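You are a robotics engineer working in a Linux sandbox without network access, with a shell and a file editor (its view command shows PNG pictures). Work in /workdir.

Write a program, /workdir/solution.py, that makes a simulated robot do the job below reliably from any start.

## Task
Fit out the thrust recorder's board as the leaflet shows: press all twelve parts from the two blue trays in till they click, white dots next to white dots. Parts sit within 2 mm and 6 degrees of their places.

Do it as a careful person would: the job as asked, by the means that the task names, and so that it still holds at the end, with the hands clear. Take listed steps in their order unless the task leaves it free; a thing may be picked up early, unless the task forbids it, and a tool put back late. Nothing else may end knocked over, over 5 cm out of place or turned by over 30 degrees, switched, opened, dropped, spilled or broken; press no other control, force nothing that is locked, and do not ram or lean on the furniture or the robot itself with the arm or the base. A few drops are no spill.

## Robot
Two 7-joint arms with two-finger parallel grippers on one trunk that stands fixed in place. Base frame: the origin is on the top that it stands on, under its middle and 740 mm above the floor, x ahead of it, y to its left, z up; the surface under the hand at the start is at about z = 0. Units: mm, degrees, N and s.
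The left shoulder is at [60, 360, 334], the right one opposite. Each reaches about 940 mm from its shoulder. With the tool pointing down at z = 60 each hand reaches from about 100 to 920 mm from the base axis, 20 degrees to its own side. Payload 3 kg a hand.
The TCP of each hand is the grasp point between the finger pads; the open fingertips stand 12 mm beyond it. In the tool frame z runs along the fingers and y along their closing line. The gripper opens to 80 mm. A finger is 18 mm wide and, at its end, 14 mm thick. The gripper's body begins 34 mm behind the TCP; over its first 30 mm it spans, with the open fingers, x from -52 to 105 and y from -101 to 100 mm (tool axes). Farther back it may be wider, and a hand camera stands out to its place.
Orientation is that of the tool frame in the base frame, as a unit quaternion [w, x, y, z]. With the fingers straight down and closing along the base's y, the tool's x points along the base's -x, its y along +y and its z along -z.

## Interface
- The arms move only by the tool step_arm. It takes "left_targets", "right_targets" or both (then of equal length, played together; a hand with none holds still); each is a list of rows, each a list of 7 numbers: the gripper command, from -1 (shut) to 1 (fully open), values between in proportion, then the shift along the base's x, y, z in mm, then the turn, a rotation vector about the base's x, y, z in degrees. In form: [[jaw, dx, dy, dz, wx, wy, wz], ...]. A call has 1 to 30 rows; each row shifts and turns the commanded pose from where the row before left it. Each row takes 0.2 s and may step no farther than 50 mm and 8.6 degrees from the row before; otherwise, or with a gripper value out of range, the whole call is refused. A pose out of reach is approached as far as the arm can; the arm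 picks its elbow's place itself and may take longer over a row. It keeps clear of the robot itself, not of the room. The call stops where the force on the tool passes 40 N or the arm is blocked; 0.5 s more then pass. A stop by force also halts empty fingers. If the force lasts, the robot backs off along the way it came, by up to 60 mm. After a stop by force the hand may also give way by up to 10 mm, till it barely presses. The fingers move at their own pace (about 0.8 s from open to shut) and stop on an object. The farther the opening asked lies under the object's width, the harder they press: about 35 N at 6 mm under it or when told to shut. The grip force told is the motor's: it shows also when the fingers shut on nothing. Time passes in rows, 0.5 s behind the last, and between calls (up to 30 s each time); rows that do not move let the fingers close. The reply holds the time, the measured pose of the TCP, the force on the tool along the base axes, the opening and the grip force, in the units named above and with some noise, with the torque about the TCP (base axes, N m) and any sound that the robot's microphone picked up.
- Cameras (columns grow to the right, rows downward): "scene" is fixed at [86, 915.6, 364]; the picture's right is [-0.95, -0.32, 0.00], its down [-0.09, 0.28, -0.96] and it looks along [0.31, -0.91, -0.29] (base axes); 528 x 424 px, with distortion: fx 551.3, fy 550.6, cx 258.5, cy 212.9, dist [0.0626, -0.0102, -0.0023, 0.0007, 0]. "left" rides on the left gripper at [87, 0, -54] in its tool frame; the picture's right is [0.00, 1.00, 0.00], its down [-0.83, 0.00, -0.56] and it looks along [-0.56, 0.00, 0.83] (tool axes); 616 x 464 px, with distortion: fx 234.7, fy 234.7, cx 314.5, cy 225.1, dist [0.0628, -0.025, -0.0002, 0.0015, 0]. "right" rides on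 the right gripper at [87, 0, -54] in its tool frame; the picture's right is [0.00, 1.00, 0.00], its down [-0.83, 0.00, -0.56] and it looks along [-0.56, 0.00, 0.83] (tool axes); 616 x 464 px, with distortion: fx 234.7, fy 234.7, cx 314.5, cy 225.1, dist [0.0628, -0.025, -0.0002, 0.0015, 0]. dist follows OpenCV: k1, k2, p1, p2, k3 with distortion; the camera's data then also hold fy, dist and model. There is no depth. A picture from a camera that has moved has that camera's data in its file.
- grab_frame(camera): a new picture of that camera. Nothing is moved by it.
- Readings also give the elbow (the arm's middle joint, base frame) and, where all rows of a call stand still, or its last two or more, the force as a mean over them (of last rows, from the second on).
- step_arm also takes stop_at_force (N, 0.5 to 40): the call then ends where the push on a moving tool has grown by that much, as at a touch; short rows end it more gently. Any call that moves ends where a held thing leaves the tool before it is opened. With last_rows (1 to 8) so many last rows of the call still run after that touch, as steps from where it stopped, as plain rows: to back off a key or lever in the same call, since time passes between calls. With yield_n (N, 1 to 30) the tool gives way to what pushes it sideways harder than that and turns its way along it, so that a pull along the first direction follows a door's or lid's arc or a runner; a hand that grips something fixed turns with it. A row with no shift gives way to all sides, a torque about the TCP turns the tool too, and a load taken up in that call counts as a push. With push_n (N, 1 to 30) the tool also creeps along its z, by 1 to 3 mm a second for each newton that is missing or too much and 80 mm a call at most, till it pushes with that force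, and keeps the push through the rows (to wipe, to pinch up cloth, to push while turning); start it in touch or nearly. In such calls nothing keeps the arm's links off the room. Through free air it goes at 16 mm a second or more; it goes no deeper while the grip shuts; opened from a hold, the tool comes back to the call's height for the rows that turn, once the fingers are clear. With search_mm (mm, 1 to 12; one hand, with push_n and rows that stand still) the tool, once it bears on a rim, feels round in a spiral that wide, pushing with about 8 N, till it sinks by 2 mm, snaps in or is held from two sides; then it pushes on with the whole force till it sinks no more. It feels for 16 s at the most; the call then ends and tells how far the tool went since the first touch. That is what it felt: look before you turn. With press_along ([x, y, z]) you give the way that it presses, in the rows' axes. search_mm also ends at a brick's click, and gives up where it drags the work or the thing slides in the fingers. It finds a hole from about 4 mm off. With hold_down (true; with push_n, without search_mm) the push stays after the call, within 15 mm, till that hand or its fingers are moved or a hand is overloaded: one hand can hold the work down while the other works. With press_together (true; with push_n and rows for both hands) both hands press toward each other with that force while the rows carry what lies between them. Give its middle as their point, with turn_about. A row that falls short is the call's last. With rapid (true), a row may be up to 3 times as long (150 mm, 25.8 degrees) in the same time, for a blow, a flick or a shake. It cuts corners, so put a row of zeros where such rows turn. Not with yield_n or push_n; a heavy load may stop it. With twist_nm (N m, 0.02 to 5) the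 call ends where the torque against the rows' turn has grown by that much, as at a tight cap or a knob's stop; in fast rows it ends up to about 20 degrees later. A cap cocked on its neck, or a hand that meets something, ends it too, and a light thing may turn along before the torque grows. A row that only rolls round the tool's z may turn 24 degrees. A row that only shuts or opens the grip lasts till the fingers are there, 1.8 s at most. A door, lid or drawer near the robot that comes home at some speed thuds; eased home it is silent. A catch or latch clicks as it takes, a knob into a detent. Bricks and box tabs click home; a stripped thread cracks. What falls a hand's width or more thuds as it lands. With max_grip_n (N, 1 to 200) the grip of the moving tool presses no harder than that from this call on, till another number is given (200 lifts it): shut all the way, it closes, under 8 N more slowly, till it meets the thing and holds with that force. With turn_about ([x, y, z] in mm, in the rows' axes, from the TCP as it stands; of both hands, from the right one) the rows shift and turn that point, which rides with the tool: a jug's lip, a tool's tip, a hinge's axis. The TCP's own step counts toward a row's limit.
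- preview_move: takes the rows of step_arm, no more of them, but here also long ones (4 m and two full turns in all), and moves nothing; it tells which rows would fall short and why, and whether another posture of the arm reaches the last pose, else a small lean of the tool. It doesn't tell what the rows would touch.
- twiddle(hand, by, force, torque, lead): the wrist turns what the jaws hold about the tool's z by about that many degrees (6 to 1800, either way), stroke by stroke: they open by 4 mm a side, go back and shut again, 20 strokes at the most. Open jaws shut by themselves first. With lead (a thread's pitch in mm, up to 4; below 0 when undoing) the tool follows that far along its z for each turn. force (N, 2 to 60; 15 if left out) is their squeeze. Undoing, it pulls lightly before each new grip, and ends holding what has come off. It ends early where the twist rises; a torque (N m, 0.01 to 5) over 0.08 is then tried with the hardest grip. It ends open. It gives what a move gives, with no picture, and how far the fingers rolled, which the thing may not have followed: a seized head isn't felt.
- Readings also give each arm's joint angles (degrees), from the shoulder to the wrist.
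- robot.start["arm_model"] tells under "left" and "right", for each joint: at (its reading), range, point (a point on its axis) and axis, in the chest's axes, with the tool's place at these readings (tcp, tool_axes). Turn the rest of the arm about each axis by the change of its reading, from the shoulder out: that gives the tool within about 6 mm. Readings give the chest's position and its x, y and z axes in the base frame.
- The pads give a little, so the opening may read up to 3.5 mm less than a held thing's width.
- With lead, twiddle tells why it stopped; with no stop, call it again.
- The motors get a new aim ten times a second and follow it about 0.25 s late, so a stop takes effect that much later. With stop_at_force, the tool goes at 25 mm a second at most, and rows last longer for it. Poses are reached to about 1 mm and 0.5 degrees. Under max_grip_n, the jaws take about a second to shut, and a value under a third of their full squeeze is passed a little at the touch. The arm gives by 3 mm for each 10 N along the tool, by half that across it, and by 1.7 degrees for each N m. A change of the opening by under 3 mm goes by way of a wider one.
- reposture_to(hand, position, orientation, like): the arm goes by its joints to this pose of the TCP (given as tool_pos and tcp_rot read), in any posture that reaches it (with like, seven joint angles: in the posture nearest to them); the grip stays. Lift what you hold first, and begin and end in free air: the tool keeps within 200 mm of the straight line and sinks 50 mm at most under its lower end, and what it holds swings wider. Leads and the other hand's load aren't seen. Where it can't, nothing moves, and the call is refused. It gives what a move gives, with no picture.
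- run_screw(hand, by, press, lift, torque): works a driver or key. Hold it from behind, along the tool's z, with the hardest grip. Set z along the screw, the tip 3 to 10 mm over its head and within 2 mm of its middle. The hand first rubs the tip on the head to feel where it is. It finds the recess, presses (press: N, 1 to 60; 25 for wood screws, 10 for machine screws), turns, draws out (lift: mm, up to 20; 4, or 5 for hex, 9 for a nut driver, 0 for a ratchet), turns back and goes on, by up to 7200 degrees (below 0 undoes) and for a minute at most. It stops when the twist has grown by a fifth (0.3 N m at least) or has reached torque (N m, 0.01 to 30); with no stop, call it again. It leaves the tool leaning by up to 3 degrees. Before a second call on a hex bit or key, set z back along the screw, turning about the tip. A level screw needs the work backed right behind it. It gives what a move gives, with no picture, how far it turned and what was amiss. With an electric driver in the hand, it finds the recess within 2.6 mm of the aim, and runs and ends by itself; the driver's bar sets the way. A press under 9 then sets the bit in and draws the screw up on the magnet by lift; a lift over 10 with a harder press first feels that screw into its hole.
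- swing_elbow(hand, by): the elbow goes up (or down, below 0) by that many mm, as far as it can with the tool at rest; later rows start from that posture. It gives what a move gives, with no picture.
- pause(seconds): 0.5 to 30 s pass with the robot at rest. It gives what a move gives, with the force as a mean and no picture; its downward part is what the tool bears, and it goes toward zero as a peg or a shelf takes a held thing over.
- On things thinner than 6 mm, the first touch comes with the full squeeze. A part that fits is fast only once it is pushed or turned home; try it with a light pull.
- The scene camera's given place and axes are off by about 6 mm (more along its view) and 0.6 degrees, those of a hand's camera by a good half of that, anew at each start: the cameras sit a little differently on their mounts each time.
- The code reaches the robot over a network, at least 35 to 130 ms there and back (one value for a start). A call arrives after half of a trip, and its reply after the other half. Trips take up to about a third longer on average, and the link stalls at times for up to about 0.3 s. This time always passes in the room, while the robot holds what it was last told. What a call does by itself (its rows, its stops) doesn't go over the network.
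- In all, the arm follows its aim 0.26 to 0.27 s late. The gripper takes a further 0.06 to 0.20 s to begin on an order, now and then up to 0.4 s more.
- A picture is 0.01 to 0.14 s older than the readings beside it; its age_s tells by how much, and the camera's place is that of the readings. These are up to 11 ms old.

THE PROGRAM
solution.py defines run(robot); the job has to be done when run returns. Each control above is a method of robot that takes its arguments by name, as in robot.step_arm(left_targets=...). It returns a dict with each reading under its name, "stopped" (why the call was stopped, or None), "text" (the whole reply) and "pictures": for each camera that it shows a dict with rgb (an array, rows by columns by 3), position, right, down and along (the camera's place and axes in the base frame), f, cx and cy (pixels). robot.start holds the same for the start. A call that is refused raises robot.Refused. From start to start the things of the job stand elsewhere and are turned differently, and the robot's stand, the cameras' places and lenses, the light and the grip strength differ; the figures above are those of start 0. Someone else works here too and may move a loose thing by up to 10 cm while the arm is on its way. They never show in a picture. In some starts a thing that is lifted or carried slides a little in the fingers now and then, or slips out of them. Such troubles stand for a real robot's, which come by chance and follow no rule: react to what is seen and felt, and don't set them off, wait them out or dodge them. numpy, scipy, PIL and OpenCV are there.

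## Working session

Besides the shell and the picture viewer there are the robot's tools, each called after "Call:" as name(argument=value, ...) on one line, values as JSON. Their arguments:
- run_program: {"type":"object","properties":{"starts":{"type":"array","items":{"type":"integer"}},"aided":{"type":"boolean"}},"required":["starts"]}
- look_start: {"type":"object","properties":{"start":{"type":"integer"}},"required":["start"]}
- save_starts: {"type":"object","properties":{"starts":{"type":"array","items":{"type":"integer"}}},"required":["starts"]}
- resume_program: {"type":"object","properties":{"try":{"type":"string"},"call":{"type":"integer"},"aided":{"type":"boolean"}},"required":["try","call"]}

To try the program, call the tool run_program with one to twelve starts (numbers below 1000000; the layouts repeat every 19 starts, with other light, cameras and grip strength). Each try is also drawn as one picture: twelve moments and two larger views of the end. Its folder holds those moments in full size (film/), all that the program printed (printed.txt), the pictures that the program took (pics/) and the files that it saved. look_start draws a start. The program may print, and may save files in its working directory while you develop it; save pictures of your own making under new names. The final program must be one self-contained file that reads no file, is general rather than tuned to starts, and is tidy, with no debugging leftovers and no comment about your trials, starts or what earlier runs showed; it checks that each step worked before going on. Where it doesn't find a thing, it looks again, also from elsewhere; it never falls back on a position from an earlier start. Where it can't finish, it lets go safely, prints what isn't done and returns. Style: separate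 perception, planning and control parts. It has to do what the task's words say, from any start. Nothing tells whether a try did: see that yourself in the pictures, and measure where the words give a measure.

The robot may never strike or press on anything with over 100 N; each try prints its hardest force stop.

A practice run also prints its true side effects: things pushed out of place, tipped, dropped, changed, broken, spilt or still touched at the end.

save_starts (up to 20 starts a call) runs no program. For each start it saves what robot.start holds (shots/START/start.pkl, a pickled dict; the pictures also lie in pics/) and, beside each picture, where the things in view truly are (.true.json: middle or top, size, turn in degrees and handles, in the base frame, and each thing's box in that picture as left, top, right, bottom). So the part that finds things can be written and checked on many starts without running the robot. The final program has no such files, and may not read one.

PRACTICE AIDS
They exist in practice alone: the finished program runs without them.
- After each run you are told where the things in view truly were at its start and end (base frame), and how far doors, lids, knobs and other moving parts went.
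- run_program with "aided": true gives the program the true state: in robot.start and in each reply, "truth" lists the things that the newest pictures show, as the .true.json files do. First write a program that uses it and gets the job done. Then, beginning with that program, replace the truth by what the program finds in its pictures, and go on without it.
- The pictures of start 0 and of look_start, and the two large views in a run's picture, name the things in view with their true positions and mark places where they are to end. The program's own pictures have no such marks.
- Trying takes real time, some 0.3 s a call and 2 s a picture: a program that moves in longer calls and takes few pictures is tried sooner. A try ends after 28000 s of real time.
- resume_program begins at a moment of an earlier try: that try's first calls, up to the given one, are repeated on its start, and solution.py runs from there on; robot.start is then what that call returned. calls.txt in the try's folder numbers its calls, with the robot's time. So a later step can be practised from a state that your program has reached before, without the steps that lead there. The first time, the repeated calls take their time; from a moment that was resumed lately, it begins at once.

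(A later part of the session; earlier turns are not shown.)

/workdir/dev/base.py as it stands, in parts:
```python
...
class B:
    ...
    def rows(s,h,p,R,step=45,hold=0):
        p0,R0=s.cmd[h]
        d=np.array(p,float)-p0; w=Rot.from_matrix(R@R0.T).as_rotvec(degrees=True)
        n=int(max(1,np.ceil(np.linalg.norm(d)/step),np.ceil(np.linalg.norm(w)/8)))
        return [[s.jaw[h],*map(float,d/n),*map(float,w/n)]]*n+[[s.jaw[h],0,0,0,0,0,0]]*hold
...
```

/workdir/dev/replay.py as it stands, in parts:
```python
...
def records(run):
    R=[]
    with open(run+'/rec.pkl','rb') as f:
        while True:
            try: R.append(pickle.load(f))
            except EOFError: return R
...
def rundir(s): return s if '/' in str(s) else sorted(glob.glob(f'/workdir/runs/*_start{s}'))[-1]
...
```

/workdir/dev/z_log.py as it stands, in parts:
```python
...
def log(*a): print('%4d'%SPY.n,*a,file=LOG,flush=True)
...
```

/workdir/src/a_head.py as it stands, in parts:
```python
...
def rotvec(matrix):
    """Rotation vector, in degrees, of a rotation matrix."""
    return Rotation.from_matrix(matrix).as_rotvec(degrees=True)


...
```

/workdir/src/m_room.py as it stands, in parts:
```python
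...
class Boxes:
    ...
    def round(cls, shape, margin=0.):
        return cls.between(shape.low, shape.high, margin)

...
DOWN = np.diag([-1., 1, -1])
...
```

```bash
cd /workdir/dev; export OMP_NUM_THREADS=1; cat > t_b.py <<'E'
from replay import *
import re
def presses(s):
    R=records(rundir(s)); L=open(rundir(s)+'/log.txt').read().split('\n'); lab=None
    for l in L:
        if '=====' in l: lab=l.split()[2]
        if ' press ' in l:
            n=int(l.split()[0]); g=np.array(re.findall(r'\[([^\]]*)\]',l)[0].split(),float)
            k=n
            while R[k][0]=='step_arm': k-=1
            h='left' if 'left_targets' in R[n][1] else 'right'; T=[]
            for j in range(k+1,n+1):
                r=R[j][2]; Rm=Rotation.from_quat(np.roll(r[h+'_tcp_rot'],-1)).as_matrix(); rows=np.array(R[j][1][h+'_targets'])
                T.append((j,len(rows),rows[:,1:4].sum(0)@Rm,(r[h+'_tool_pos']-g)@Rm,np.array(r[h+'_ft_force'])@Rm,np.array(r[h+'_torque'])@Rm,'snap' in r['text'],r['t'],rotvec(Rm@DOWN)))
            yield lab,h,l.split()[2]=='True',T
if __name__=='__main__':
  for s,labs in (('7',['CURRENT']),('8',['CLOCK','CPU']),('3',['TORQUE']),('9',['THRUST'])):
    for lab,h,ok,T in presses(s):
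        if lab in labs:
            print(s,lab,h,ok); labs.remove(lab) if s=='7' else 0
            for t in T: print('  ',t[0],t[1],'cmd',t[2].round(1),'pos',t[3].round(1),'F',t[4].round(),'T',t[5].round(2),'snap'*t[6])
E
python3 t_b.py | sed 's/  */ /g; s/\[ /[/g'
```

```text
7 CURRENT left False
 306 4 cmd [1.8 1.7 20.1] pos [-0.3 -0.3 -6.8] F [-1. -1. -1.] T [0.03 0. -0.03] 
 307 5 cmd [0.2 0.3 -1.2] pos [0.9 0.2 -8.3] F [-0. -0. 1.] T [0. -0.01 0.01] 
 308 5 cmd [-1. -0.3 0.3] pos [-0.7 0. -8.5] F [1. -0. -0.] T [0.04 -0.01 -0.04] 
 309 5 cmd [0.6 -0.1 0.5] pos [-0.6 0.3 -7.5] F [-1. -0. -0.] T [-0.02 -0.01 0.03] 
 310 5 cmd [0.6 -0.3 -0.6] pos [0.4 0.9 -9.3] F [0. -0. 1.] T [-0. 0.02 -0.01] 
 311 3 cmd [0. -0. 1.2] pos [-0.6 -0. -7.8] F [0. 0. 1.] T [0.02 0.01 -0. ] 
 312 3 cmd [0. -0. 1.2] pos [-0.4 -0. -5.7] F [1. 0. 0.] T [0.02 -0.02 -0.01] 
 313 3 cmd [0. -0. 1.2] pos [-0.5 0.1 -4.7] F [-1. -0. -0.] T [-0.01 -0.01 -0.01] 
 314 3 cmd [0. -0. 1.2] pos [-0.8 0.3 -4.5] F [1. -0. -4.] T [0.04 0.04 0.02] 
 315 3 cmd [0. -0. 1.2] pos [-1. 0.3 -4.4] F [1. 2. -6.] T [0.01 0.06 0.03] 
 316 3 cmd [0. -0. 1.2] pos [-0.9 0.1 -4.8] F [1. 0. -9.] T [0.01 0.06 0.03] 
 317 3 cmd [0. -0. 1.2] pos [-1.1 0.3 -4.7] F [-0. -0. -11.] T [0.04 -0.02 -0.04] 
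 318 3 cmd [0. -0. 1.2] pos [0.2 0.9 -0.1] F [1. 3. -4.] T [-0.04 0.05 -0.02] 
 319 3 cmd [0. -0. 1.2] pos [0.1 1. 0. ] F [1. 2. -5.] T [-0.03 0.05 -0.03] 
 320 3 cmd [0. -0. 1.2] pos [-0.2 1. 0. ] F [2. 2. -6.] T [-0.01 0.1 -0.06] 
 321 3 cmd [0. -0. 1.2] pos [-0.5 1. 0.4] F [2. 1. -10.] T [0.02 0.1 -0.01] 
 322 3 cmd [0. -0. 1.2] pos [-0.7 0.9 0.4] F [3. 3. -15.] T [0.02 0.19 0.01] 
 323 3 cmd [0. -0. 1.2] pos [-0.8 0.9 0.4] F [3. 2. -15.] T [0.11 0.19 0.01] 
 324 3 cmd [0. -0. 1.2] pos [-0.9 0.9 0.4] F [3. -0. -18.] T [0.11 0.17 -0.01] 
 325 3 cmd [0. -0. 1.2] pos [-1. 1. 0.4] F [3. -0. -22.] T [0.15 0.21 0.03] 
 326 3 cmd [-0. 0. -6.6] pos [-0.8 0.8 0.3] F [-2. 3. -6.] T [0.01 0.07 -0.01] 
8 CLOCK left True
 395 3 cmd [2.7 2.2 17.5] pos [1.2 -0.2 -7.7] F [1. -1. 1.] T [0.01 -0.01 -0.03] 
 396 5 cmd [-1.2 0.2 -0.3] pos [-0.7 -0.3 -7.5] F [-0. 0. -1.] T [-0.01 0.01 0.01] 
 397 5 cmd [0.7 0.3 -0.5] pos [0.6 -0.1 -9. ] F [-0. 0. -0.] T [0.01 -0.03 0.01] 
 398 5 cmd [-0.6 0.1 1. ] pos [-0.6 1. -8.2] F [-0. 1. -1.] T [-0.01 -0.03 -0.01] 
 399 5 cmd [0.6 -1. 0.2] pos [0.6 -1. -8.1] F [-0. 0. 0.] T [0.02 -0.01 0. ] 
 400 3 cmd [-0. -0. 1.2] pos [0.6 -0.8 -6. ] F [-1. -0. -0.] T [0.03 0.03 -0.02] 
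 401 3 cmd [-0. -0. 1.2] pos [0.4 -1. -5. ] F [0. -0. -1.] T [0. 0.04 0. ] 
 402 3 cmd [-0. -0. 1.2] pos [0.4 -1. -5. ] F [0. 0. 1.] T [0.02 0.02 0.01] 
 403 3 cmd [-0. -0. 1.2] pos [0.2 -0.8 -4.6] F [0. -0. -3.] T [0. 0.06 0.01] 
 404 3 cmd [-0. -0. 1.2] pos [0.2 -0.3 -4.2] F [1. -0. -6.] T [0.02 0.11 0.01] 
 405 3 cmd [-0. -0. 1.2] pos [-0. -0.1 -4.2] F [-0. -1. -9.] T [0.05 0.05 -0.01] 
 406 3 cmd [-0. -0. 1.2] pos [-0.2 -0.2 -4. ] F [-0. -2. -13.] T [0.01 0.13 0.01] 
 407 3 cmd [-0. -0. 1.2] pos [-0.7 -0. -4.1] F [1. -3. -14.] T [0.08 0.11 0.03] 
 408 3 cmd [-0. -0. 1.2] pos [-1.2 -0.2 -3.7] F [1. -2. -14.] T [0.05 0.11 0. ] 
 409 3 cmd [0. -0. 1.2] pos [-2.9 -1.2 -0.3] F [-5. -2. -10.] T [0.04 -0.02 -0. ] snap
 410 3 cmd [0. -0. 1.2] pos [-2.9 -1.2 -0.3] F [-4. -1. -11.] T [0.11 -0.01 0.01] 
 411 3 cmd [-0. 0. -4.3] pos [-2.9 -1.2 -0.3] F [-7. -2. -1.] T [0.01 -0.06 0.01] 
8 CPU left True
 440 3 cmd [-0.3 -0.4 18.6] pos [-0.2 1.5 -7.2] F [-0. 0. -0.] T [0.04 -0. -0. ] 
 441 5 cmd [0.1 -1.5 -0.8] pos [0.8 -1.2 -8.1] F [1. 0. 1.] T [-0. -0.02 0.02] 
 442 5 cmd [-0.8 1.3 0.1] pos [-0.1 0. -8.4] F [0. -0. 0.] T [-0.02 0.01 0.01] 
 443 3 cmd [-0. -0. 1.2] pos [-0. -0.3 -7.5] F [-0. -0. 0.] T [-0.02 0.05 0.01] 
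 444 3 cmd [-0. -0. 1.2] pos [-1.1 -0.1 -6.4] F [0. -1. -0.] T [-0.03 -0.03 -0.01] 
 445 3 cmd [-0. -0. 1.2] pos [-0.2 -1.1 -5.4] F [1. 1. -0.] T [0.03 -0.03 0.03] 
 446 3 cmd [-0. -0. 1.2] pos [-1.4 -1.6 -4.2] F [-1. 1. -2.] T [0.01 -0. 0.05] 
 447 3 cmd [0. -0. 1.2] pos [-1.7 -0.8 -3.9] F [0. 2. -4.] T [0.01 -0.01 -0.01] 
 448 3 cmd [0. -0. 1.2] pos [-1.7 -0.8 -3.7] F [-2. 1. -7.] T [0. 0. 0.] 
 449 3 cmd [0. -0. 1.2] pos [-1.9 -0.7 -3.2] F [-2. -1. -9.] T [0.05 0.01 -0.03] 
 450 3 cmd [0. -0. 1.2] pos [-2.1 -0.7 -2.8] F [-1. -2. -9.] T [0.02 0.07 0. ] 
 451 3 cmd [0. -0. 1.2] pos [-2.3 -0.6 -1.9] F [-2. -2. -9.] T [0.04 -0.02 -0.03] 
 452 3 cmd [0. -0. 1.2] pos [-2.3 -0.6 -0.9] F [-0. 1. -1.] T [0.03 -0.04 0.03] snap
 453 3 cmd [0. -0. 1.2] pos [-2.3 -0.6 -0.9] F [4. -2. -3.] T [0. 0. 0.] 
 454 3 cmd [-0. 0. -4.6] pos [-2.3 -0.6 -1. ] F [-2. 2. 7.] T [-0.05 0. 0.01] 
3 TORQUE left False
 154 3 cmd [1.5 3.9 17.6] pos [0.3 1.5 -8.7] F [1. -0. -1.] T [0.02 0.01 -0.01] 
 155 5 cmd [-0.3 -1.5 0.7] pos [0.2 -0.3 -7.8] F [-1. 1. -1.] T [0. -0.02 0.02] 
 156 5 cmd [-0.3 0.3 -0.2] pos [-0.6 -0.7 -8.4] F [-0. -0. 0.] T [0.02 0.01 0.01] 
 157 5 cmd [0.6 0.7 0.4] pos [0.2 0.5 -8.2] F [0. 0. -0.] T [0. -0.01 -0.01] 
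 158 5 cmd [-0.2 -0.5 0.2] pos [-0.6 0. -7.4] F [0. -0. 0.] T [-0.02 0.03 0. ] 
 159 3 cmd [-0. -0. 1.2] pos [0.2 -0.7 -6.3] F [0. 0. 1.] T [0.01 0. -0.04] 
 160 3 cmd [-0. -0. 1.2] pos [-0. 0.4 -5.1] F [-0. 0. -0.] T [-0.04 0.02 0.02] 
 161 3 cmd [-0. -0. 1.2] pos [0.3 -0.8 -4.1] F [0. 0. -1.] T [0. 0. -0.01] 
 162 3 cmd [-0. -0. 1.2] pos [0.3 -0.8 -3.1] F [1. 1. 1.] T [-0.02 0.03 0.02] 
 163 3 cmd [-0. -0. 1.2] pos [0.2 -0.7 -1.8] F [1. 0. 0.] T [0.03 0.01 -0.05] 
 164 3 cmd [-0. -0. 1.2] pos [0.3 0.3 -0.6] F [1. -0. 0.] T [-0.02 0.04 0.01] 
 165 3 cmd [-0. -0. 1.2] pos [0.3 0.4 -0.2] F [0. -2. -3.] T [0.05 -0.02 -0.01] 
 166 3 cmd [-0. 0. 1.2] pos [0.3 0.4 -0.2] F [-1. -1. -6.] T [0.09 -0.04 0. ] 
 167 3 cmd [-0. 0. 1.2] pos [0.3 0.5 -0.2] F [-2. -3. -8.] T [0.16 -0.07 0.01] 
 168 3 cmd [-0. 0. 1.2] pos [0.3 0.5 -0.1] F [-1. -4. -13.] T [0.25 -0.1 0.01] 
 169 3 cmd [-0. 0. 1.2] pos [0.3 0.6 -0.1] F [-3. -4. -16.] T [0.3 -0.06 -0.01] 
 170 3 cmd [-0. 0. 1.2] pos [0.3 0.6 -0.1] F [-2. -3. -17.] T [0.32 -0.12 -0.08] 
 171 3 cmd [-0. 0. 1.2] pos [0.3 0.6 -0.1] F [-3. -3. -20.] T [0.38 -0.13 -0.03] 
 172 3 cmd [0. 0. -6.6] pos [0.4 0.3 -0.2] F [-1. 0. -6.] T [0.09 -0.02 -0.06] 
3 TORQUE left False
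 177 3 cmd [-0.2 -0. 18.5] pos [0.6 -0.9 -8.3] F [0. 1. -0.] T [-0. 0. 0.01] 
 178 5 cmd [-0.6 0.9 0.2] pos [0.1 0.5 -8.9] F [0. -0. -0.] T [0.01 -0.02 0.02] 
 179 5 cmd [-0.1 -0.5 0.8] pos [-0.1 0.2 -7.5] F [0. 0. 0.] T [-0.03 -0. 0.03] 
 180 3 cmd [0. -0. 1.2] pos [-0.1 1.4 -6.3] F [0. -0. -0.] T [0.02 0.01 0. ] 
 181 3 cmd [0. -0. 1.2] pos [-0.9 1.1 -4.8] F [-0. -0. 1.] T [0.01 0.01 -0.01] 
 182 3 cmd [0. -0. 1.2] pos [-0.5 0.8 -4.7] F [-1. -1. -3.] T [0.01 0. -0.02] 
 183 3 cmd [0. -0. 1.2] pos [-0.3 1. -4.7] F [-1. -1. -4.] T [0. -0. 0.02] 
 184 3 cmd [0. -0. 1.2] pos [-0.4 1.1 -4.4] F [-1. 1. -8.] T [0. -0.02 0.02] 
 185 3 cmd [0. -0. 1.2] pos [0.5 0.1 0. ] F [2. -1. -2.] T [0.02 0.07 0.02] 
 186 3 cmd [0. -0. 1.2] pos [0.5 0.2 0. ] F [3. -1. -3.] T [0.05 0.04 0.05] 
 187 3 cmd [0. -0. 1.2] pos [0.7 0.3 0. ] F [-0. -2. -5.] T [0.14 0.01 -0.02] 
 188 3 cmd [0. -0. 1.2] pos [0.6 0.4 0. ] F [2. -3. -11.] T [0.21 0.05 0.04] 
 189 3 cmd [0. -0. 1.2] pos [0.7 0.4 0. ] F [1. -3. -14.] T [0.3 0.03 0.03] 
 190 3 cmd [0. -0. 1.2] pos [0.7 0.4 0.1] F [1. -4. -16.] T [0.3 -0.01 -0. ] 
 191 3 cmd [-0. -0. 1.2] pos [0.5 1. 0.1] F [1. -1. -1.] T [0.04 -0. -0.01] 
 192 3 cmd [0. 0. -5.4] pos [-0.3 0.8 -4.9] F [1. -1. -0.] T [-0.04 -0. -0.02] 
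3 TORQUE left True
 197 4 cmd [-2. -0.4 19. ] pos [0. -0.4 -7.7] F [0. -0. 0.] T [0.02 0.02 -0.02] 
 198 5 cmd [-0. 0.5 -0.3] pos [-0.4 0.4 -7.7] F [-0. 0. -1.] T [-0.01 -0. -0.01] 
 199 5 cmd [0.4 -0.3 -0.3] pos [0.3 0.5 -9.6] F [0. -0. -0.] T [0.01 -0.01 -0. ] 
 200 5 cmd [-0.3 -0.4 1.6] pos [0. -0.3 -6.7] F [-0. 0. 1.] T [0.01 -0.04 -0.02] 
 201 5 cmd [-0. 0.3 -1.3] pos [0.2 -0.3 -8. ] F [-0. 1. 0.] T [-0.02 0.02 -0.01] 
 202 3 cmd [0. -0. 1.2] pos [0.1 -0.4 -7. ] F [0. -0. -0.] T [0. -0. 0.03] 
 203 3 cmd [0. -0. 1.2] pos [-0.8 -0.2 -6.2] F [-2. -0. -0.] T [0.04 -0.06 0.01] 
 204 3 cmd [0. -0. 1.2] pos [-0.8 -0.2 -5.5] F [-2. -1. -1.] T [0.01 -0.03 -0.02] 
 205 3 cmd [0. -0. 1.2] pos [-0.8 -0.4 -4.8] F [-4. 1. -2.] T [-0. -0.07 -0.03] 
 206 3 cmd [0. -0. 1.2] pos [-0.8 -0.4 -4. ] F [-4. 0. -5.] T [0.02 -0.07 -0.02] 
 207 3 cmd [0. -0. 1.2] pos [-0.8 -0.2 -3.5] F [-4. -3. -7.] T [-0. -0.04 0.02] 
 208 3 cmd [0. -0. 1.2] pos [-0.8 -0.2 -3.5] F [-5. -4. -8.] T [0. -0.1 0.01] 
 209 3 cmd [0. -0. 1.2] pos [-0.9 -0.4 -3.3] F [-6. -7. -13.] T [0.03 -0.11 0.04] 
 210 3 cmd [0. -0. 1.2] pos [-0.8 -0.6 -3. ] F [-6. -6. -14.] T [0.02 -0.09 0.01] 
 211 3 cmd [0. -0. 1.2] pos [-0.8 -1.1 -0. ] F [-6. -6. -11.] T [0.13 -0.03 -0.03] snap
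 212 3 cmd [-0. 0. 1.2] pos [-0.8 -1.1 0. ] F [-6. -8. -15.] T [0.25 -0.06 0.02] 
 213 3 cmd [0. -0. -4.2] pos [-0.8 -1.1 0. ] F [-3. -5. -4.] T [0.17 -0.03 0.02] 
9 THRUST left True
 131 3 cmd [0.3 0.2 18.1] pos [-0. 0. -6.2] F [0. -0. -1.] T [0.01 -0.01 -0. ] 
 132 5 cmd [-0. 0. -1.8] pos [0.3 0.1 -7.7] F [-1. 0. -0.] T [-0.01 -0.01 -0.03] 
 133 5 cmd [-0.4 -0.1 -0.3] pos [0.1 0.1 -8.5] F [-0. 0. -1.] T [-0.01 0. 0.01] 
 134 3 cmd [0. -0. 1.2] pos [0.9 0.3 -7.3] F [0. 0. 0.] T [-0. -0.01 0.04] 
 135 3 cmd [0. -0. 1.2] pos [0.9 0.3 -7.3] F [-0. 1. 1.] T [-0.03 -0.03 -0.02] 
 136 3 cmd [0. -0. 1.2] pos [-0.3 -0.4 -5.2] F [-0. 2. -0.] T [-0.02 0.02 0. ] 
 137 3 cmd [0. -0. 1.2] pos [-0.3 -0.4 -5. ] F [-0. 1. -3.] T [-0. 0. -0.02] 
 138 3 cmd [0. -0. 1.2] pos [-0.5 -0.4 -4.7] F [2. 3. -5.] T [-0.02 0. 0.02] 
 139 3 cmd [0. -0. 1.2] pos [-0.7 -0.4 -4.4] F [-1. -1. -6.] T [0.01 -0.02 -0. ] 
 140 3 cmd [0. -0. 1.2] pos [-0.8 -0.3 -4. ] F [-1. -1. -7.] T [0.03 -0.03 -0.01] 
 141 3 cmd [0. -0. 1.2] pos [-1.4 -0.2 -2.8] F [1. -1. -10.] T [0.02 -0.05 -0.03] 
 142 3 cmd [0. -0. 1.2] pos [-1.3 -0.3 -1.3] F [-0. -1. -7.] T [0. 0.01 0. ] snap
 143 3 cmd [0. -0. 1.2] pos [-1.5 -0.1 -0.3] F [-2. -1. -9.] T [0.03 -0.02 -0.02] 
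 144 3 cmd [-0. 0. -3.] pos [-1.5 -0.1 -0.3] F [-3. 0. -3.] T [0.04 0.03 0.02] 
```

```bash
cd /workdir; cat src/b_shape.py src/d_view.py src/e_board.py
```

```text
# ======================================================================================================================
# The things: shapes of the parts, the board and the hands
# ======================================================================================================================

class Solid:
    """A convex piece of a shape. Each face is (corners, normal, shade); faces of one shade share their colour."""

    def __init__(self, material, faces):
        self.faces = [(np.array(c, float), np.array(n, float), (material, shade)) for c, n, shade in faces]
        corners = np.vstack([face[0] for face in self.faces])
        self.low, self.high = corners.min(0), corners.max(0)

    def mark(self, material, corners, normal):
        """Paints a flat patch on one of the faces."""
        self.faces.append((np.array(corners, float), np.array(normal, float), (material, 'mark')))
        return self

    def shifted(self, shift):
        moved = copy.copy(self)
        moved.faces = [(corners + shift, normal, shade) for corners, normal, shade in self.faces]
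        moved.low, moved.high = self.low + shift, self.high + shift
        return moved


def rectangle(centre, a, b):
    return [np.add(centre, i * np.asarray(a) + j * np.asarray(b)) for i, j in ((-1, -1), (1, -1), (1, 1), (-1, 1))]


def circle(x, y, z, radius, count=12):
    turn = np.arange(count) * 2 * np.pi / count
    radius *= 1 + 3.3 / count ** 2
    return np.c_[x + radius * np.cos(turn), y + radius * np.sin(turn), np.full(count, float(z))]


def block(material, x, y, length, width, z0, z1, plain=False):
    centre, half = np.array([x, y, (z0 + z1) / 2]), np.diag([length, width, z1 - z0]) / 2
    return Solid(material, [(rectangle(centre + sign * half[k], half[k - 1], half[k - 2]), sign * np.eye(3)[k],
                             '' if plain else '-+'[sign > 0] + 'xyz'[k]) for k in range(3) for sign in (-1, 1)])


def drum(material, x, y, radius, z0, z1, count=16):
    low, high = circle(x, y, z0, radius, count), circle(x, y, z1, radius, count)
    faces = [([low[k - 1], low[k], high[k], high[k - 1]], unit(low[k - 1] + low[k] - 2 * low.mean(0)), f'side{k // 2}')
             for k in range(count)]
    return Solid(material, faces + [(low, -Z, '-z'), (high, Z, '+z')])


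class Shape:
    """A set of solids that can be drawn as a picture of shade numbers."""

    def __init__(self, solids):
        self.solids = solids
        faces = [(k, *face) for k, solid in enumerate(solids) for face in solid.faces]
        self.shades = sorted({face[3] for face in faces})
        self.materials = [shade[0] for shade in self.shades]
        self.corners = np.vstack([face[1] for face in faces])
        ends = np.cumsum([len(face[1]) for face in faces])
        self.spans = list(zip(np.r_[0, ends[:-1]], ends))
        self.solid_of = np.array([face[0] for face in faces])
        self.normals = np.array([face[2] for face in faces])
        self.offsets = np.array([face[1][0] @ face[2] for face in faces])
        self.shade_of = [self.shades.index(face[3]) + 1 for face in faces]
        self.low = np.array([solid.low for solid in solids])
        self.high = np.array([solid.high for solid in solids])
        self.bounds = np.array([self.low.min(0), self.high.max(0)])
        self.box = np.array(list(itertools.product(*self.bounds.T)))
        self.middle = self.bounds.mean(0)

    def faces_toward(self, eye):
        """The faces that an eye at this place sees from the front, the farthest first."""
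        level = np.maximum(abs(self.low[:, 2] - eye[2]), abs(self.high[:, 2] - eye[2]))
        gap = np.linalg.norm(np.maximum(0, np.maximum(self.low - eye, eye - self.high))[:, :2], axis=1)
        rank = np.argsort(np.lexsort((-gap, -level.round(1))))
        front = np.flatnonzero(self.normals @ eye > self.offsets)
        return front[np.argsort(rank[self.solid_of[front]], kind='stable')]

    def draw(self, pixels, eye, size, fine=1):
        """Shade numbers (0 for nothing) on a canvas `fine` times as fine as the pixels that the corners fall on."""
        canvas = np.zeros((size[0] * fine, size[1] * fine), np.uint8)
        points = np.round(((pixels + .5) * fine - .5) * 16).astype(np.int32)
        for face in self.faces_toward(eye):
            start, end = self.spans[face]
            cv2.fillConvexPoly(canvas, points[start:end], self.shade_of[face], cv2.LINE_8, 4)
        return canvas


# ======================================================================================================================
# Perception: pictures, and fitting shapes to them
# ======================================================================================================================

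def blur(image, sigma):
    return cv2.GaussianBlur(image, (0, 0), sigma, borderType=cv2.BORDER_REPLICATE).reshape(image.shape)


def grow(mask, radius):
    kernel = cv2.getStructuringElement(cv2.MORPH_ELLIPSE, (2 * radius + 1, 2 * radius + 1))
    return cv2.dilate(mask.astype(np.uint8), kernel) > 0


def fill_in(image, known):
    """The image with its unknown pixels replaced by the nearby known ones."""
    weight = known.astype(np.float32)[..., None]
    both = np.concatenate([image * weight, weight], axis=2)
    size = (both.shape[1], both.shape[0])
    wide = cv2.resize(blur(cv2.resize(both, None, fx=.25, fy=.25, interpolation=cv2.INTER_AREA), 2.), size)
    mix = blur(both, 1.5) + 3e-3 * wide + 1e-6 * both.mean((0, 1))
    return mix[..., :3] / np.maximum(mix[..., 3:], 1e-12)


class View:
    """A picture freed of lens distortion, with the pose of its camera. `clear` marks the pixels that may be used."""

    lens_maps = {}

    def __init__(self, picture, mount=Pose()):
        u, _, vt = np.linalg.svd(np.array([picture['right'], picture['down'], picture['along']], float).T)
        self.told = Pose(picture['position'], u @ vt)
        self.camera = self.told @ mount
        self.focal = np.array([picture['f'], picture.get('fy', picture['f'])])
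        self.centre = np.array([picture['cx'], picture['cy']])
        self.size = picture['rgb'].shape[:2]
        lens = (*self.focal, *self.centre, *picture.get('dist', np.zeros(5)), *self.size)
        if lens not in self.lens_maps:
            matrix = np.array([[lens[0], 0, lens[2]], [0, lens[1], lens[3]], [0, 0, 1]])
            self.lens_maps[lens] = cv2.initUndistortRectifyMap(matrix, np.array(lens[4:9]), None, matrix,
                                                               self.size[::-1], cv2.CV_32FC1)
        across, down = self.lens_maps[lens]
        self.rgb = cv2.remap(np.ascontiguousarray(picture['rgb']), across, down, cv2.INTER_CUBIC,
                             borderMode=cv2.BORDER_REPLICATE).astype(np.float32) / 255
        self.clear = self.whole = (across > 1) & (across < self.size[1] - 2) & (down > 1) & (down < self.size[0] - 2)

    def mounted(self, mount):
        """The same view, with the camera at another place on its mount."""
        view = copy.copy(self)
        view.camera = self.told @ mount
        return view

    def without(self, shape, pose):
        """The same view, with a shape masked out."""
        view = copy.copy(self)
        view.clear = self.clear & ~grow(self.outline(shape, pose), 4)
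        return view

    def unmasked(self):
        view = copy.copy(self)
        view.clear = self.whole
        return view

    def depth(self, points):
        return (np.asarray(points, float) - self.camera.p) @ self.camera.R[:, 2]

    def project(self, points):
        local = (np.asarray(points, float) - self.camera.p) @ self.camera.R
        return local[..., :2] / np.maximum(local[..., 2:], 1.) * self.focal + self.centre

    def rays(self, pixels):
        """Directions through the pixels, scaled to a depth of one."""
        flat = (np.asarray(pixels, float) - self.centre) / self.focal
        return np.concatenate([flat, np.ones(flat.shape[:-1] + (1,))], axis=-1) @ self.camera.R.T

    def on_level(self, pixels, z):
        rays = self.rays(pixels)
        return self.camera.p + rays * ((z - self.camera.p[2]) / np.minimum(rays[..., 2:], -1e-3))

    def sees(self, points):
        """Which of the points fall on usable pixels."""
        u, v = np.moveaxis(np.round(self.project(points)).astype(int), -1, 0)
        inside = (self.depth(points) > 20) & (u >= 0) & (u < self.size[1]) & (v >= 0) & (v < self.size[0])
        return inside & self.clear[np.clip(v, 0, self.size[0] - 1), np.clip(u, 0, self.size[1] - 1)]

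    def outline(self, shape, pose):
        """The pixels that a shape covers."""
        mask = np.zeros(self.size, np.uint8)
        for low, high in zip(shape.low, shape.high):
            corners = pose(list(itertools.product(*zip(low, high))))
            corners = corners[self.depth(corners) > 5]
            if len(corners) > 2:
                pixels = np.clip(self.project(corners), -9000, 9000)
                cv2.fillConvexPoly(mask, cv2.convexHull(np.round(pixels).astype(np.int32)), 1)
        return mask > 0


class Patch:
    """The piece of a view round one shape. It compares the picture with a drawing of the shape at a given pose."""

    SOFTNESS = .85
    OUTLIER = .07

    def __init__(self, view, shape, pose, margin=12, hidden=None):
        self.view, self.shape = view, shape
        corners = pose(shape.box)
        pixels = view.project(corners)
        self.origin = np.maximum(np.floor(pixels.min(0)) - margin, 0).astype(int)
        end = np.minimum(np.ceil(pixels.max(0)) + margin, view.size[::-1]).astype(int)
        self.usable = bool(view.depth(corners).min() > 20 and (end - self.origin).min() > min(margin, 12) + 4)
        if self.usable:
            self.window = np.s_[self.origin[1]:end[1], self.origin[0]:end[0]]
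            self.image = view.rgb[self.window]
            self.clear = view.clear[self.window] & (True if hidden is None else ~hidden[self.window])
            self.size = self.clear.shape
            self.usable = self.clear.mean() > .15

    def draw(self, pose, fine=1):
        pixels = self.view.project(pose(self.shape.corners)) - self.origin
        return self.shape.draw(pixels, pose.inv()(self.view.camera.p), self.size, fine)

    def cover(self, pose, fine=4):
        """The shades that are in view, and for each how much of each pixel it covers."""
        canvas = self.draw(pose, fine)
        rows, columns = np.nonzero(canvas)
        numbers = canvas[rows, columns]
        shades = np.flatnonzero(np.bincount(numbers, minlength=1))
        cells = ((rows // fine) * self.size[1] + columns // fine) * len(shades) + np.searchsorted(shades, numbers)
        counts = np.bincount(cells, minlength=self.clear.size * len(shades))
        return shades - 1, counts.reshape(*self.size, len(shades)).astype(np.float32) / fine ** 2

    def compare(self, pose, coarse=0., fine=4):
        """Paints the drawing in the colours that suit the picture best; gives what is left over and the edges."""
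        shades, cover = self.cover(pose, fine)
        if not len(shades):
            return None
        behind = fill_in(self.image, self.clear & ~grow(cover.sum(2) > .2, 2 + int(coarse)))
        image = blur(self.image, coarse) if coarse else self.image
        cover = blur(cover, np.hypot(self.SOFTNESS, coarse))
        alpha = cover.sum(2)
        used = (alpha > .01) & ~grow(~self.clear, 1 + int(coarse))
        weights, own = cover[used], (image - (1 - alpha[..., None]) * behind)[used]
        mean = (weights.T @ image[used] + 1e-3) / (weights.sum(0)[:, None] + 2e-3)
        colours = np.linalg.solve(weights.T @ weights + .2 * np.eye(len(shades)), weights.T @ own + .2 * mean)
        painted = cover @ np.clip(colours, 0, 1).astype(np.float32)
        edges = [np.gradient(painted, axis=k)[used] - np.gradient(alpha, axis=k)[used][:, None] * behind[used]
                 for k in (1, 0)]
        return used, own - painted[used], edges

    def surface(self, pose, rays):
        """Roughly where rays meet the shape, or pass it: their first points on the boxes round its solids."""
        eye, local = pose.inv()(self.view.camera.p), rays @ pose.R
        bulky = np.argsort(-np.prod(self.shape.high - self.shape.low, axis=1))[:4]
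        steps = 1 / np.where(abs(local) < 1e-6, 1e-6, local)[:, None]
        one, two = (self.shape.low[bulky] - eye) * steps, (self.shape.high[bulky] - eye) * steps
        enter, leave = np.minimum(one, two).max(2), np.maximum(one, two).min(2)
        miss = np.maximum(enter - leave, 0)
        best = np.argmin(enter + 100 * miss, axis=1)
        depth = np.take_along_axis(enter - miss / 2, best[:, None], 1)
        span = self.view.depth(pose(self.shape.box))
        return self.view.camera.p + rays * np.clip(depth, span.min(), span.max())

    def equations(self, pose, coarse=0.):
        """Normal equations for the twist of the shape that would make the drawing match the picture better."""
        compared = self.compare(pose, coarse, 2 if coarse else 4)
        if compared is None:
            return np.zeros((6, 6)), np.zeros(6)
        used, rest, (du, dv) = compared
        sharp = (du ** 2 + dv ** 2).sum(1) > 1e-4 / (1 + coarse) ** 2
        rest, du, dv = rest[sharp], du[sharp], dv[sharp]
        pixels = np.argwhere(used)[sharp, ::-1] + self.origin
        view = self.view
        points = self.surface(pose, view.rays(pixels))
        flat, axes = (pixels - view.centre) / view.focal, view.camera.R.T
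        flows = [(axes[k] - flat[:, k:k + 1] * axes[2]) * (view.focal[k] / view.depth(points))[:, None] for k in (0, 1)]
        flows = [np.c_[flow, np.radians(np.cross(points - pose.p, flow))] for flow in flows]
        slopes = -(du[:, :, None] * flows[0][:, None] + dv[:, :, None] * flows[1][:, None])
        trust = 1 / np.sqrt(1 + (rest ** 2).sum(1) / self.OUTLIER ** 2) / .1 ** 2
        weighted = (slopes * trust[:, None, None]).reshape(-1, 6)
        return weighted.T @ slopes.reshape(-1, 6), weighted.T @ rest.ravel()

    def guarded_equations(self, pose, coarse=0.):
        """The same, allowing for the shape being a little untrue: above all, one view says little about distance."""
        matrix, pull = self.equations(pose, coarse)
        middle = pose(self.shape.middle)
        ray, doubt, lever = middle - self.view.camera.p, np.diag([.1] * 3 + [1.] * 3) ** 2, np.eye(6)
        doubt[:3, :3] += np.outer(ray, ray) * .025 ** 2
        lever[:3, 3:] = np.radians(skew(middle - pose.p))
        damping = np.linalg.inv(np.eye(6) + matrix @ lever @ doubt @ lever.T)
        return damping @ matrix, damping @ pull


COARSE_TO_FINE = (2., 2., 2., 1., 1., 0., 0., 0., 0.)
FINE = (1., 0., 0., 0.)
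FLAT = np.array([1, 1, 0, 0, 0, 1.])


def align(patches, pose, slack, steps=COARSE_TO_FINE, axes=np.eye(3)):
    """Moves a pose till its drawings match the patches. Slack is how far it may be off, along and about the axes."""
    frame = np.kron(np.eye(2), axes)
    stiffness = frame @ np.diag(1 / np.maximum(slack, 1e-3) ** 2) @ frame.T
    start = pose
    for coarse in steps:
        sums = [patch.guarded_equations(pose, coarse) for patch in patches if patch.usable]
        matrix = stiffness + sum(s[0] for s in sums)
        step = np.linalg.solve(matrix, stiffness @ pose.twist_to(start) + sum(s[1] for s in sums))
        pose = pose.nudged(1.3 * step / max(1, norm(step[:3]) / 2, norm(step[3:]) / 8))
    return pose


# ======================================================================================================================
# Perception: the board, and each camera's true place on its hand
# ======================================================================================================================

class Chart:
    """A level rectangle of the room as a picture: columns grow along x and rows along y."""

    def __init__(self, low, high, pitch):
        self.low, self.pitch = np.array(low[:2], float), pitch
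        self.size = tuple(np.ceil((np.array(high[:2]) - self.low) / pitch).astype(int)[::-1])

    def places(self, pixels, z=0.):
        flat = np.asarray(pixels, float) * self.pitch + self.low
        return np.concatenate([flat, np.full(flat.shape[:-1] + (1,), float(z))], axis=-1)

    def pixels(self, points):
        return (np.asarray(points, float)[..., :2] - self.low) / self.pitch

    def grid(self, z):
        return self.places(np.dstack(np.mgrid[:self.size[0], :self.size[1]][::-1]), z)

    def lay_out(self, views, z):
        """The views projected on a level, each place from the nearest camera that sees it; and where that is any."""
        grid = self.grid(z)
        image, nearest = np.zeros(self.size + (3,), np.float32), np.full(self.size, np.inf)
        for view in views:
            distance = np.where(view.sees(grid), np.linalg.norm(grid - view.camera.p, axis=2), np.inf)
            source = blur(view.rgb, max(.3, .4 * self.pitch * view.focal[0] / view.camera.p[2]))
            warped = cv2.remap(source, view.project(grid).astype(np.float32), None, cv2.INTER_LINEAR)
            image[distance < nearest] = warped[distance < nearest]
            nearest = np.minimum(nearest, distance)
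        return image, np.isfinite(nearest)


def contrast(image, known, sigma):
    """How much each pixel differs from its surroundings, whatever the light."""
    weight = known.astype(np.float32)[..., None]
    level = np.log(image + .1)
    return weight * np.clip(level - blur(level * weight, sigma) / np.maximum(blur(weight, sigma), 1e-3), -.8, .8)


def best_match(image, pattern):
    """Where a pattern fits a picture best: the likeness, from -1 to 1, and the pixel of the pattern's first corner."""
    _, product, _, (x, y) = cv2.minMaxLoc(cv2.matchTemplate(image, pattern, cv2.TM_CCORR))
    under = image[y:y + pattern.shape[0], x:x + pattern.shape[1]][pattern.any(axis=2)]
    return product / max(norm(under) * norm(pattern), 1e-6), np.array([x, y])


def board_shapes(seated):
    """What is to be seen of the board: the shape of each socket, or of the part in it, in the board's frame."""
    return [socket.fitted if socket in seated else socket.shape for socket in SOCKETS]


def paint_board(project, eye, size, seated):
    """The board in its plain colours, and the pixels that it covers."""
    image, known = np.zeros(size + (3,), np.float32), np.zeros(size, bool)
    for shape in [DECK] + sorted(board_shapes(seated), key=lambda shape: -norm(shape.middle - eye)):
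        canvas = shape.draw(project(shape.corners), eye, size)
        colours = np.array([PAINTS[material].colour for material in shape.materials])
        image[canvas > 0] = colours[canvas[canvas > 0] - 1]
        known |= canvas > 0
    return image, known


def search_board(view, seated):
    """Looks for the board, turned any way, in a view from above. Gives its likeness and its rough pose."""
    chart = Chart(view.camera.p - 340, view.camera.p + 340, 2.)
    scene = contrast(*chart.lay_out([view], SOCKET_Z), 5.)
    sheet = Chart([-130, -130], [130, 130], .5)
    image, known = (cv2.resize(layer.astype(np.float32), None, fx=.25, fy=.25, interpolation=cv2.INTER_AREA)
                    for layer in paint_board(sheet.pixels, 1e4 * Z, sheet.size, seated))
    pattern = blur(contrast(image, known > .99, 5.), .8)
    middle = np.array([64.625, 64.625])
    found = []
    for yaw in range(0, 360, 4):
        turned = cv2.warpAffine(pattern, cv2.getRotationMatrix2D(tuple(middle), -yaw, 1), pattern.shape[:2])
        likeness, corner = best_match(scene, turned)
        found.append((likeness, Pose(chart.places(corner + middle), rot(Z * yaw))))
    best = max(found, key=first)[1]
    rival = max((one for one in found if norm(best.twist_to(one[1])[3:]) > 30), key=first)[1]
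    return max((track_board(view, pose, seated) for pose in (best, rival)), key=first)


def shift_board(view, board, seated, reach=14):
    """Shifts a rough pose of the board to where a view shows it. Gives the likeness and that pose."""
    image, known = paint_board(lambda points: view.project(board(points)), board.inv()(view.camera.p), view.size, seated)
    known &= view.clear
    if known.sum() < 2000:
        return 0., board
    x, y, width, height = cv2.boundingRect(known.astype(np.uint8))
    pattern = blur(contrast(image, known, 8.), 1.)[y:y + height, x:x + width]
    scene = np.pad(contrast(view.rgb, view.clear & grow(known, 3), 8.), ((reach, reach), (reach, reach), (0, 0)))
    likeness, corner = best_match(scene[y:y + height + 2 * reach, x:x + width + 2 * reach], pattern)
    middle = np.argwhere(known).mean(0)[::-1]
    return likeness, board.shifted(view.on_level(middle + corner - reach, DECK_Z) - view.on_level(middle, DECK_Z))


def track_board(view, board, seated):
    """As shift_board, and turns the pose too for as long as the likeness grows."""
    best = shift_board(view, board, seated)
    for step in (1.2, -1.2):
        for _ in range(5):
            turned = shift_board(view, Pose(best[1].p, rot(Z * step) @ best[1].R), seated)
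            if turned[0] <= best[0]:
                break
            best = turned
    return best


def board_patches(view, board, seated):
    """A patch for each socket in view; its neighbours are kept out of it."""
    shapes = board_shapes(seated)
    outlines = [grow(view.outline(shape, board), 2) for shape in shapes]
    layers = np.sum(outlines, axis=0)
    patches = [Patch(view, shape, board, 8, layers > outline) for shape, outline in zip(shapes, outlines)
               if view.depth(board(shape.box)).min() > 20]
    return [patch for patch in patches if patch.usable]


def fit_board(view, board, seated, steps=COARSE_TO_FINE):
    """The exact pose of the board in a view, given a close one; and the patches that it rests on."""
    patches = board_patches(view, board, seated)
    return align(patches, board, np.array([3, 3, .1, .1, .1, 2]), steps), patches


def calibrate(views, board):
    """Finds a camera's offset on its mount, and the board's pose, from views of the empty board from several sides.

    The board's height must be known. Gives the mount, the board's pose and how badly the views disagree (about 1).
    """
    def likeness(depth):
        return sum(shift_board(view.mounted(Pose(depth * Z)), board, ())[0] for view in views[:3])

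    mount, level = Pose(max(range(-12, 13, 3), key=likeness) * Z), board
    for steps in (COARSE_TO_FINE[1:-2], FINE):
        sights = [sight_board(view.mounted(mount), board, steps) for view in views]

        def misfit(values):
            offset, pose = Pose().nudged(values[:6]), level.nudged(values[6:])
            gaps = [pose.twist_to(view.told @ offset @ seen) @ root for view, (seen, root) in zip(views, sights)]
            return np.r_[np.concatenate(gaps), values / np.array([4, 4, 6, .6, .6, .6, 20, 20, .1, .1, .1, 5])]

        solution = least_squares(misfit, np.zeros(12), loss='soft_l1', f_scale=2.)
        mount, board = Pose().nudged(solution.x[:6]), level.nudged(solution.x[6:])
    return mount, board, float(np.sqrt(np.mean(solution.fun ** 2)))


def sight_board(view, board, steps):
    """The empty board's pose in the camera's frame by one view alone, and the weights that this pose deserves."""
    pose = track_board(view, board, ())[1] if len(steps) > len(FINE) else board
    patches = board_patches(view, pose, ())
    pose = align(patches, pose, np.array([6, 6, 6, 2, 2, 2]), steps)
    weight = sum((patch.equations(pose)[0] for patch in patches), 1e-3 * np.eye(6))
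    doubt = np.linalg.inv(weight) + np.diag([.12] * 3 + [.08] * 3) ** 2
    return view.camera.inv() @ pose, np.linalg.cholesky(np.linalg.inv(doubt))
```

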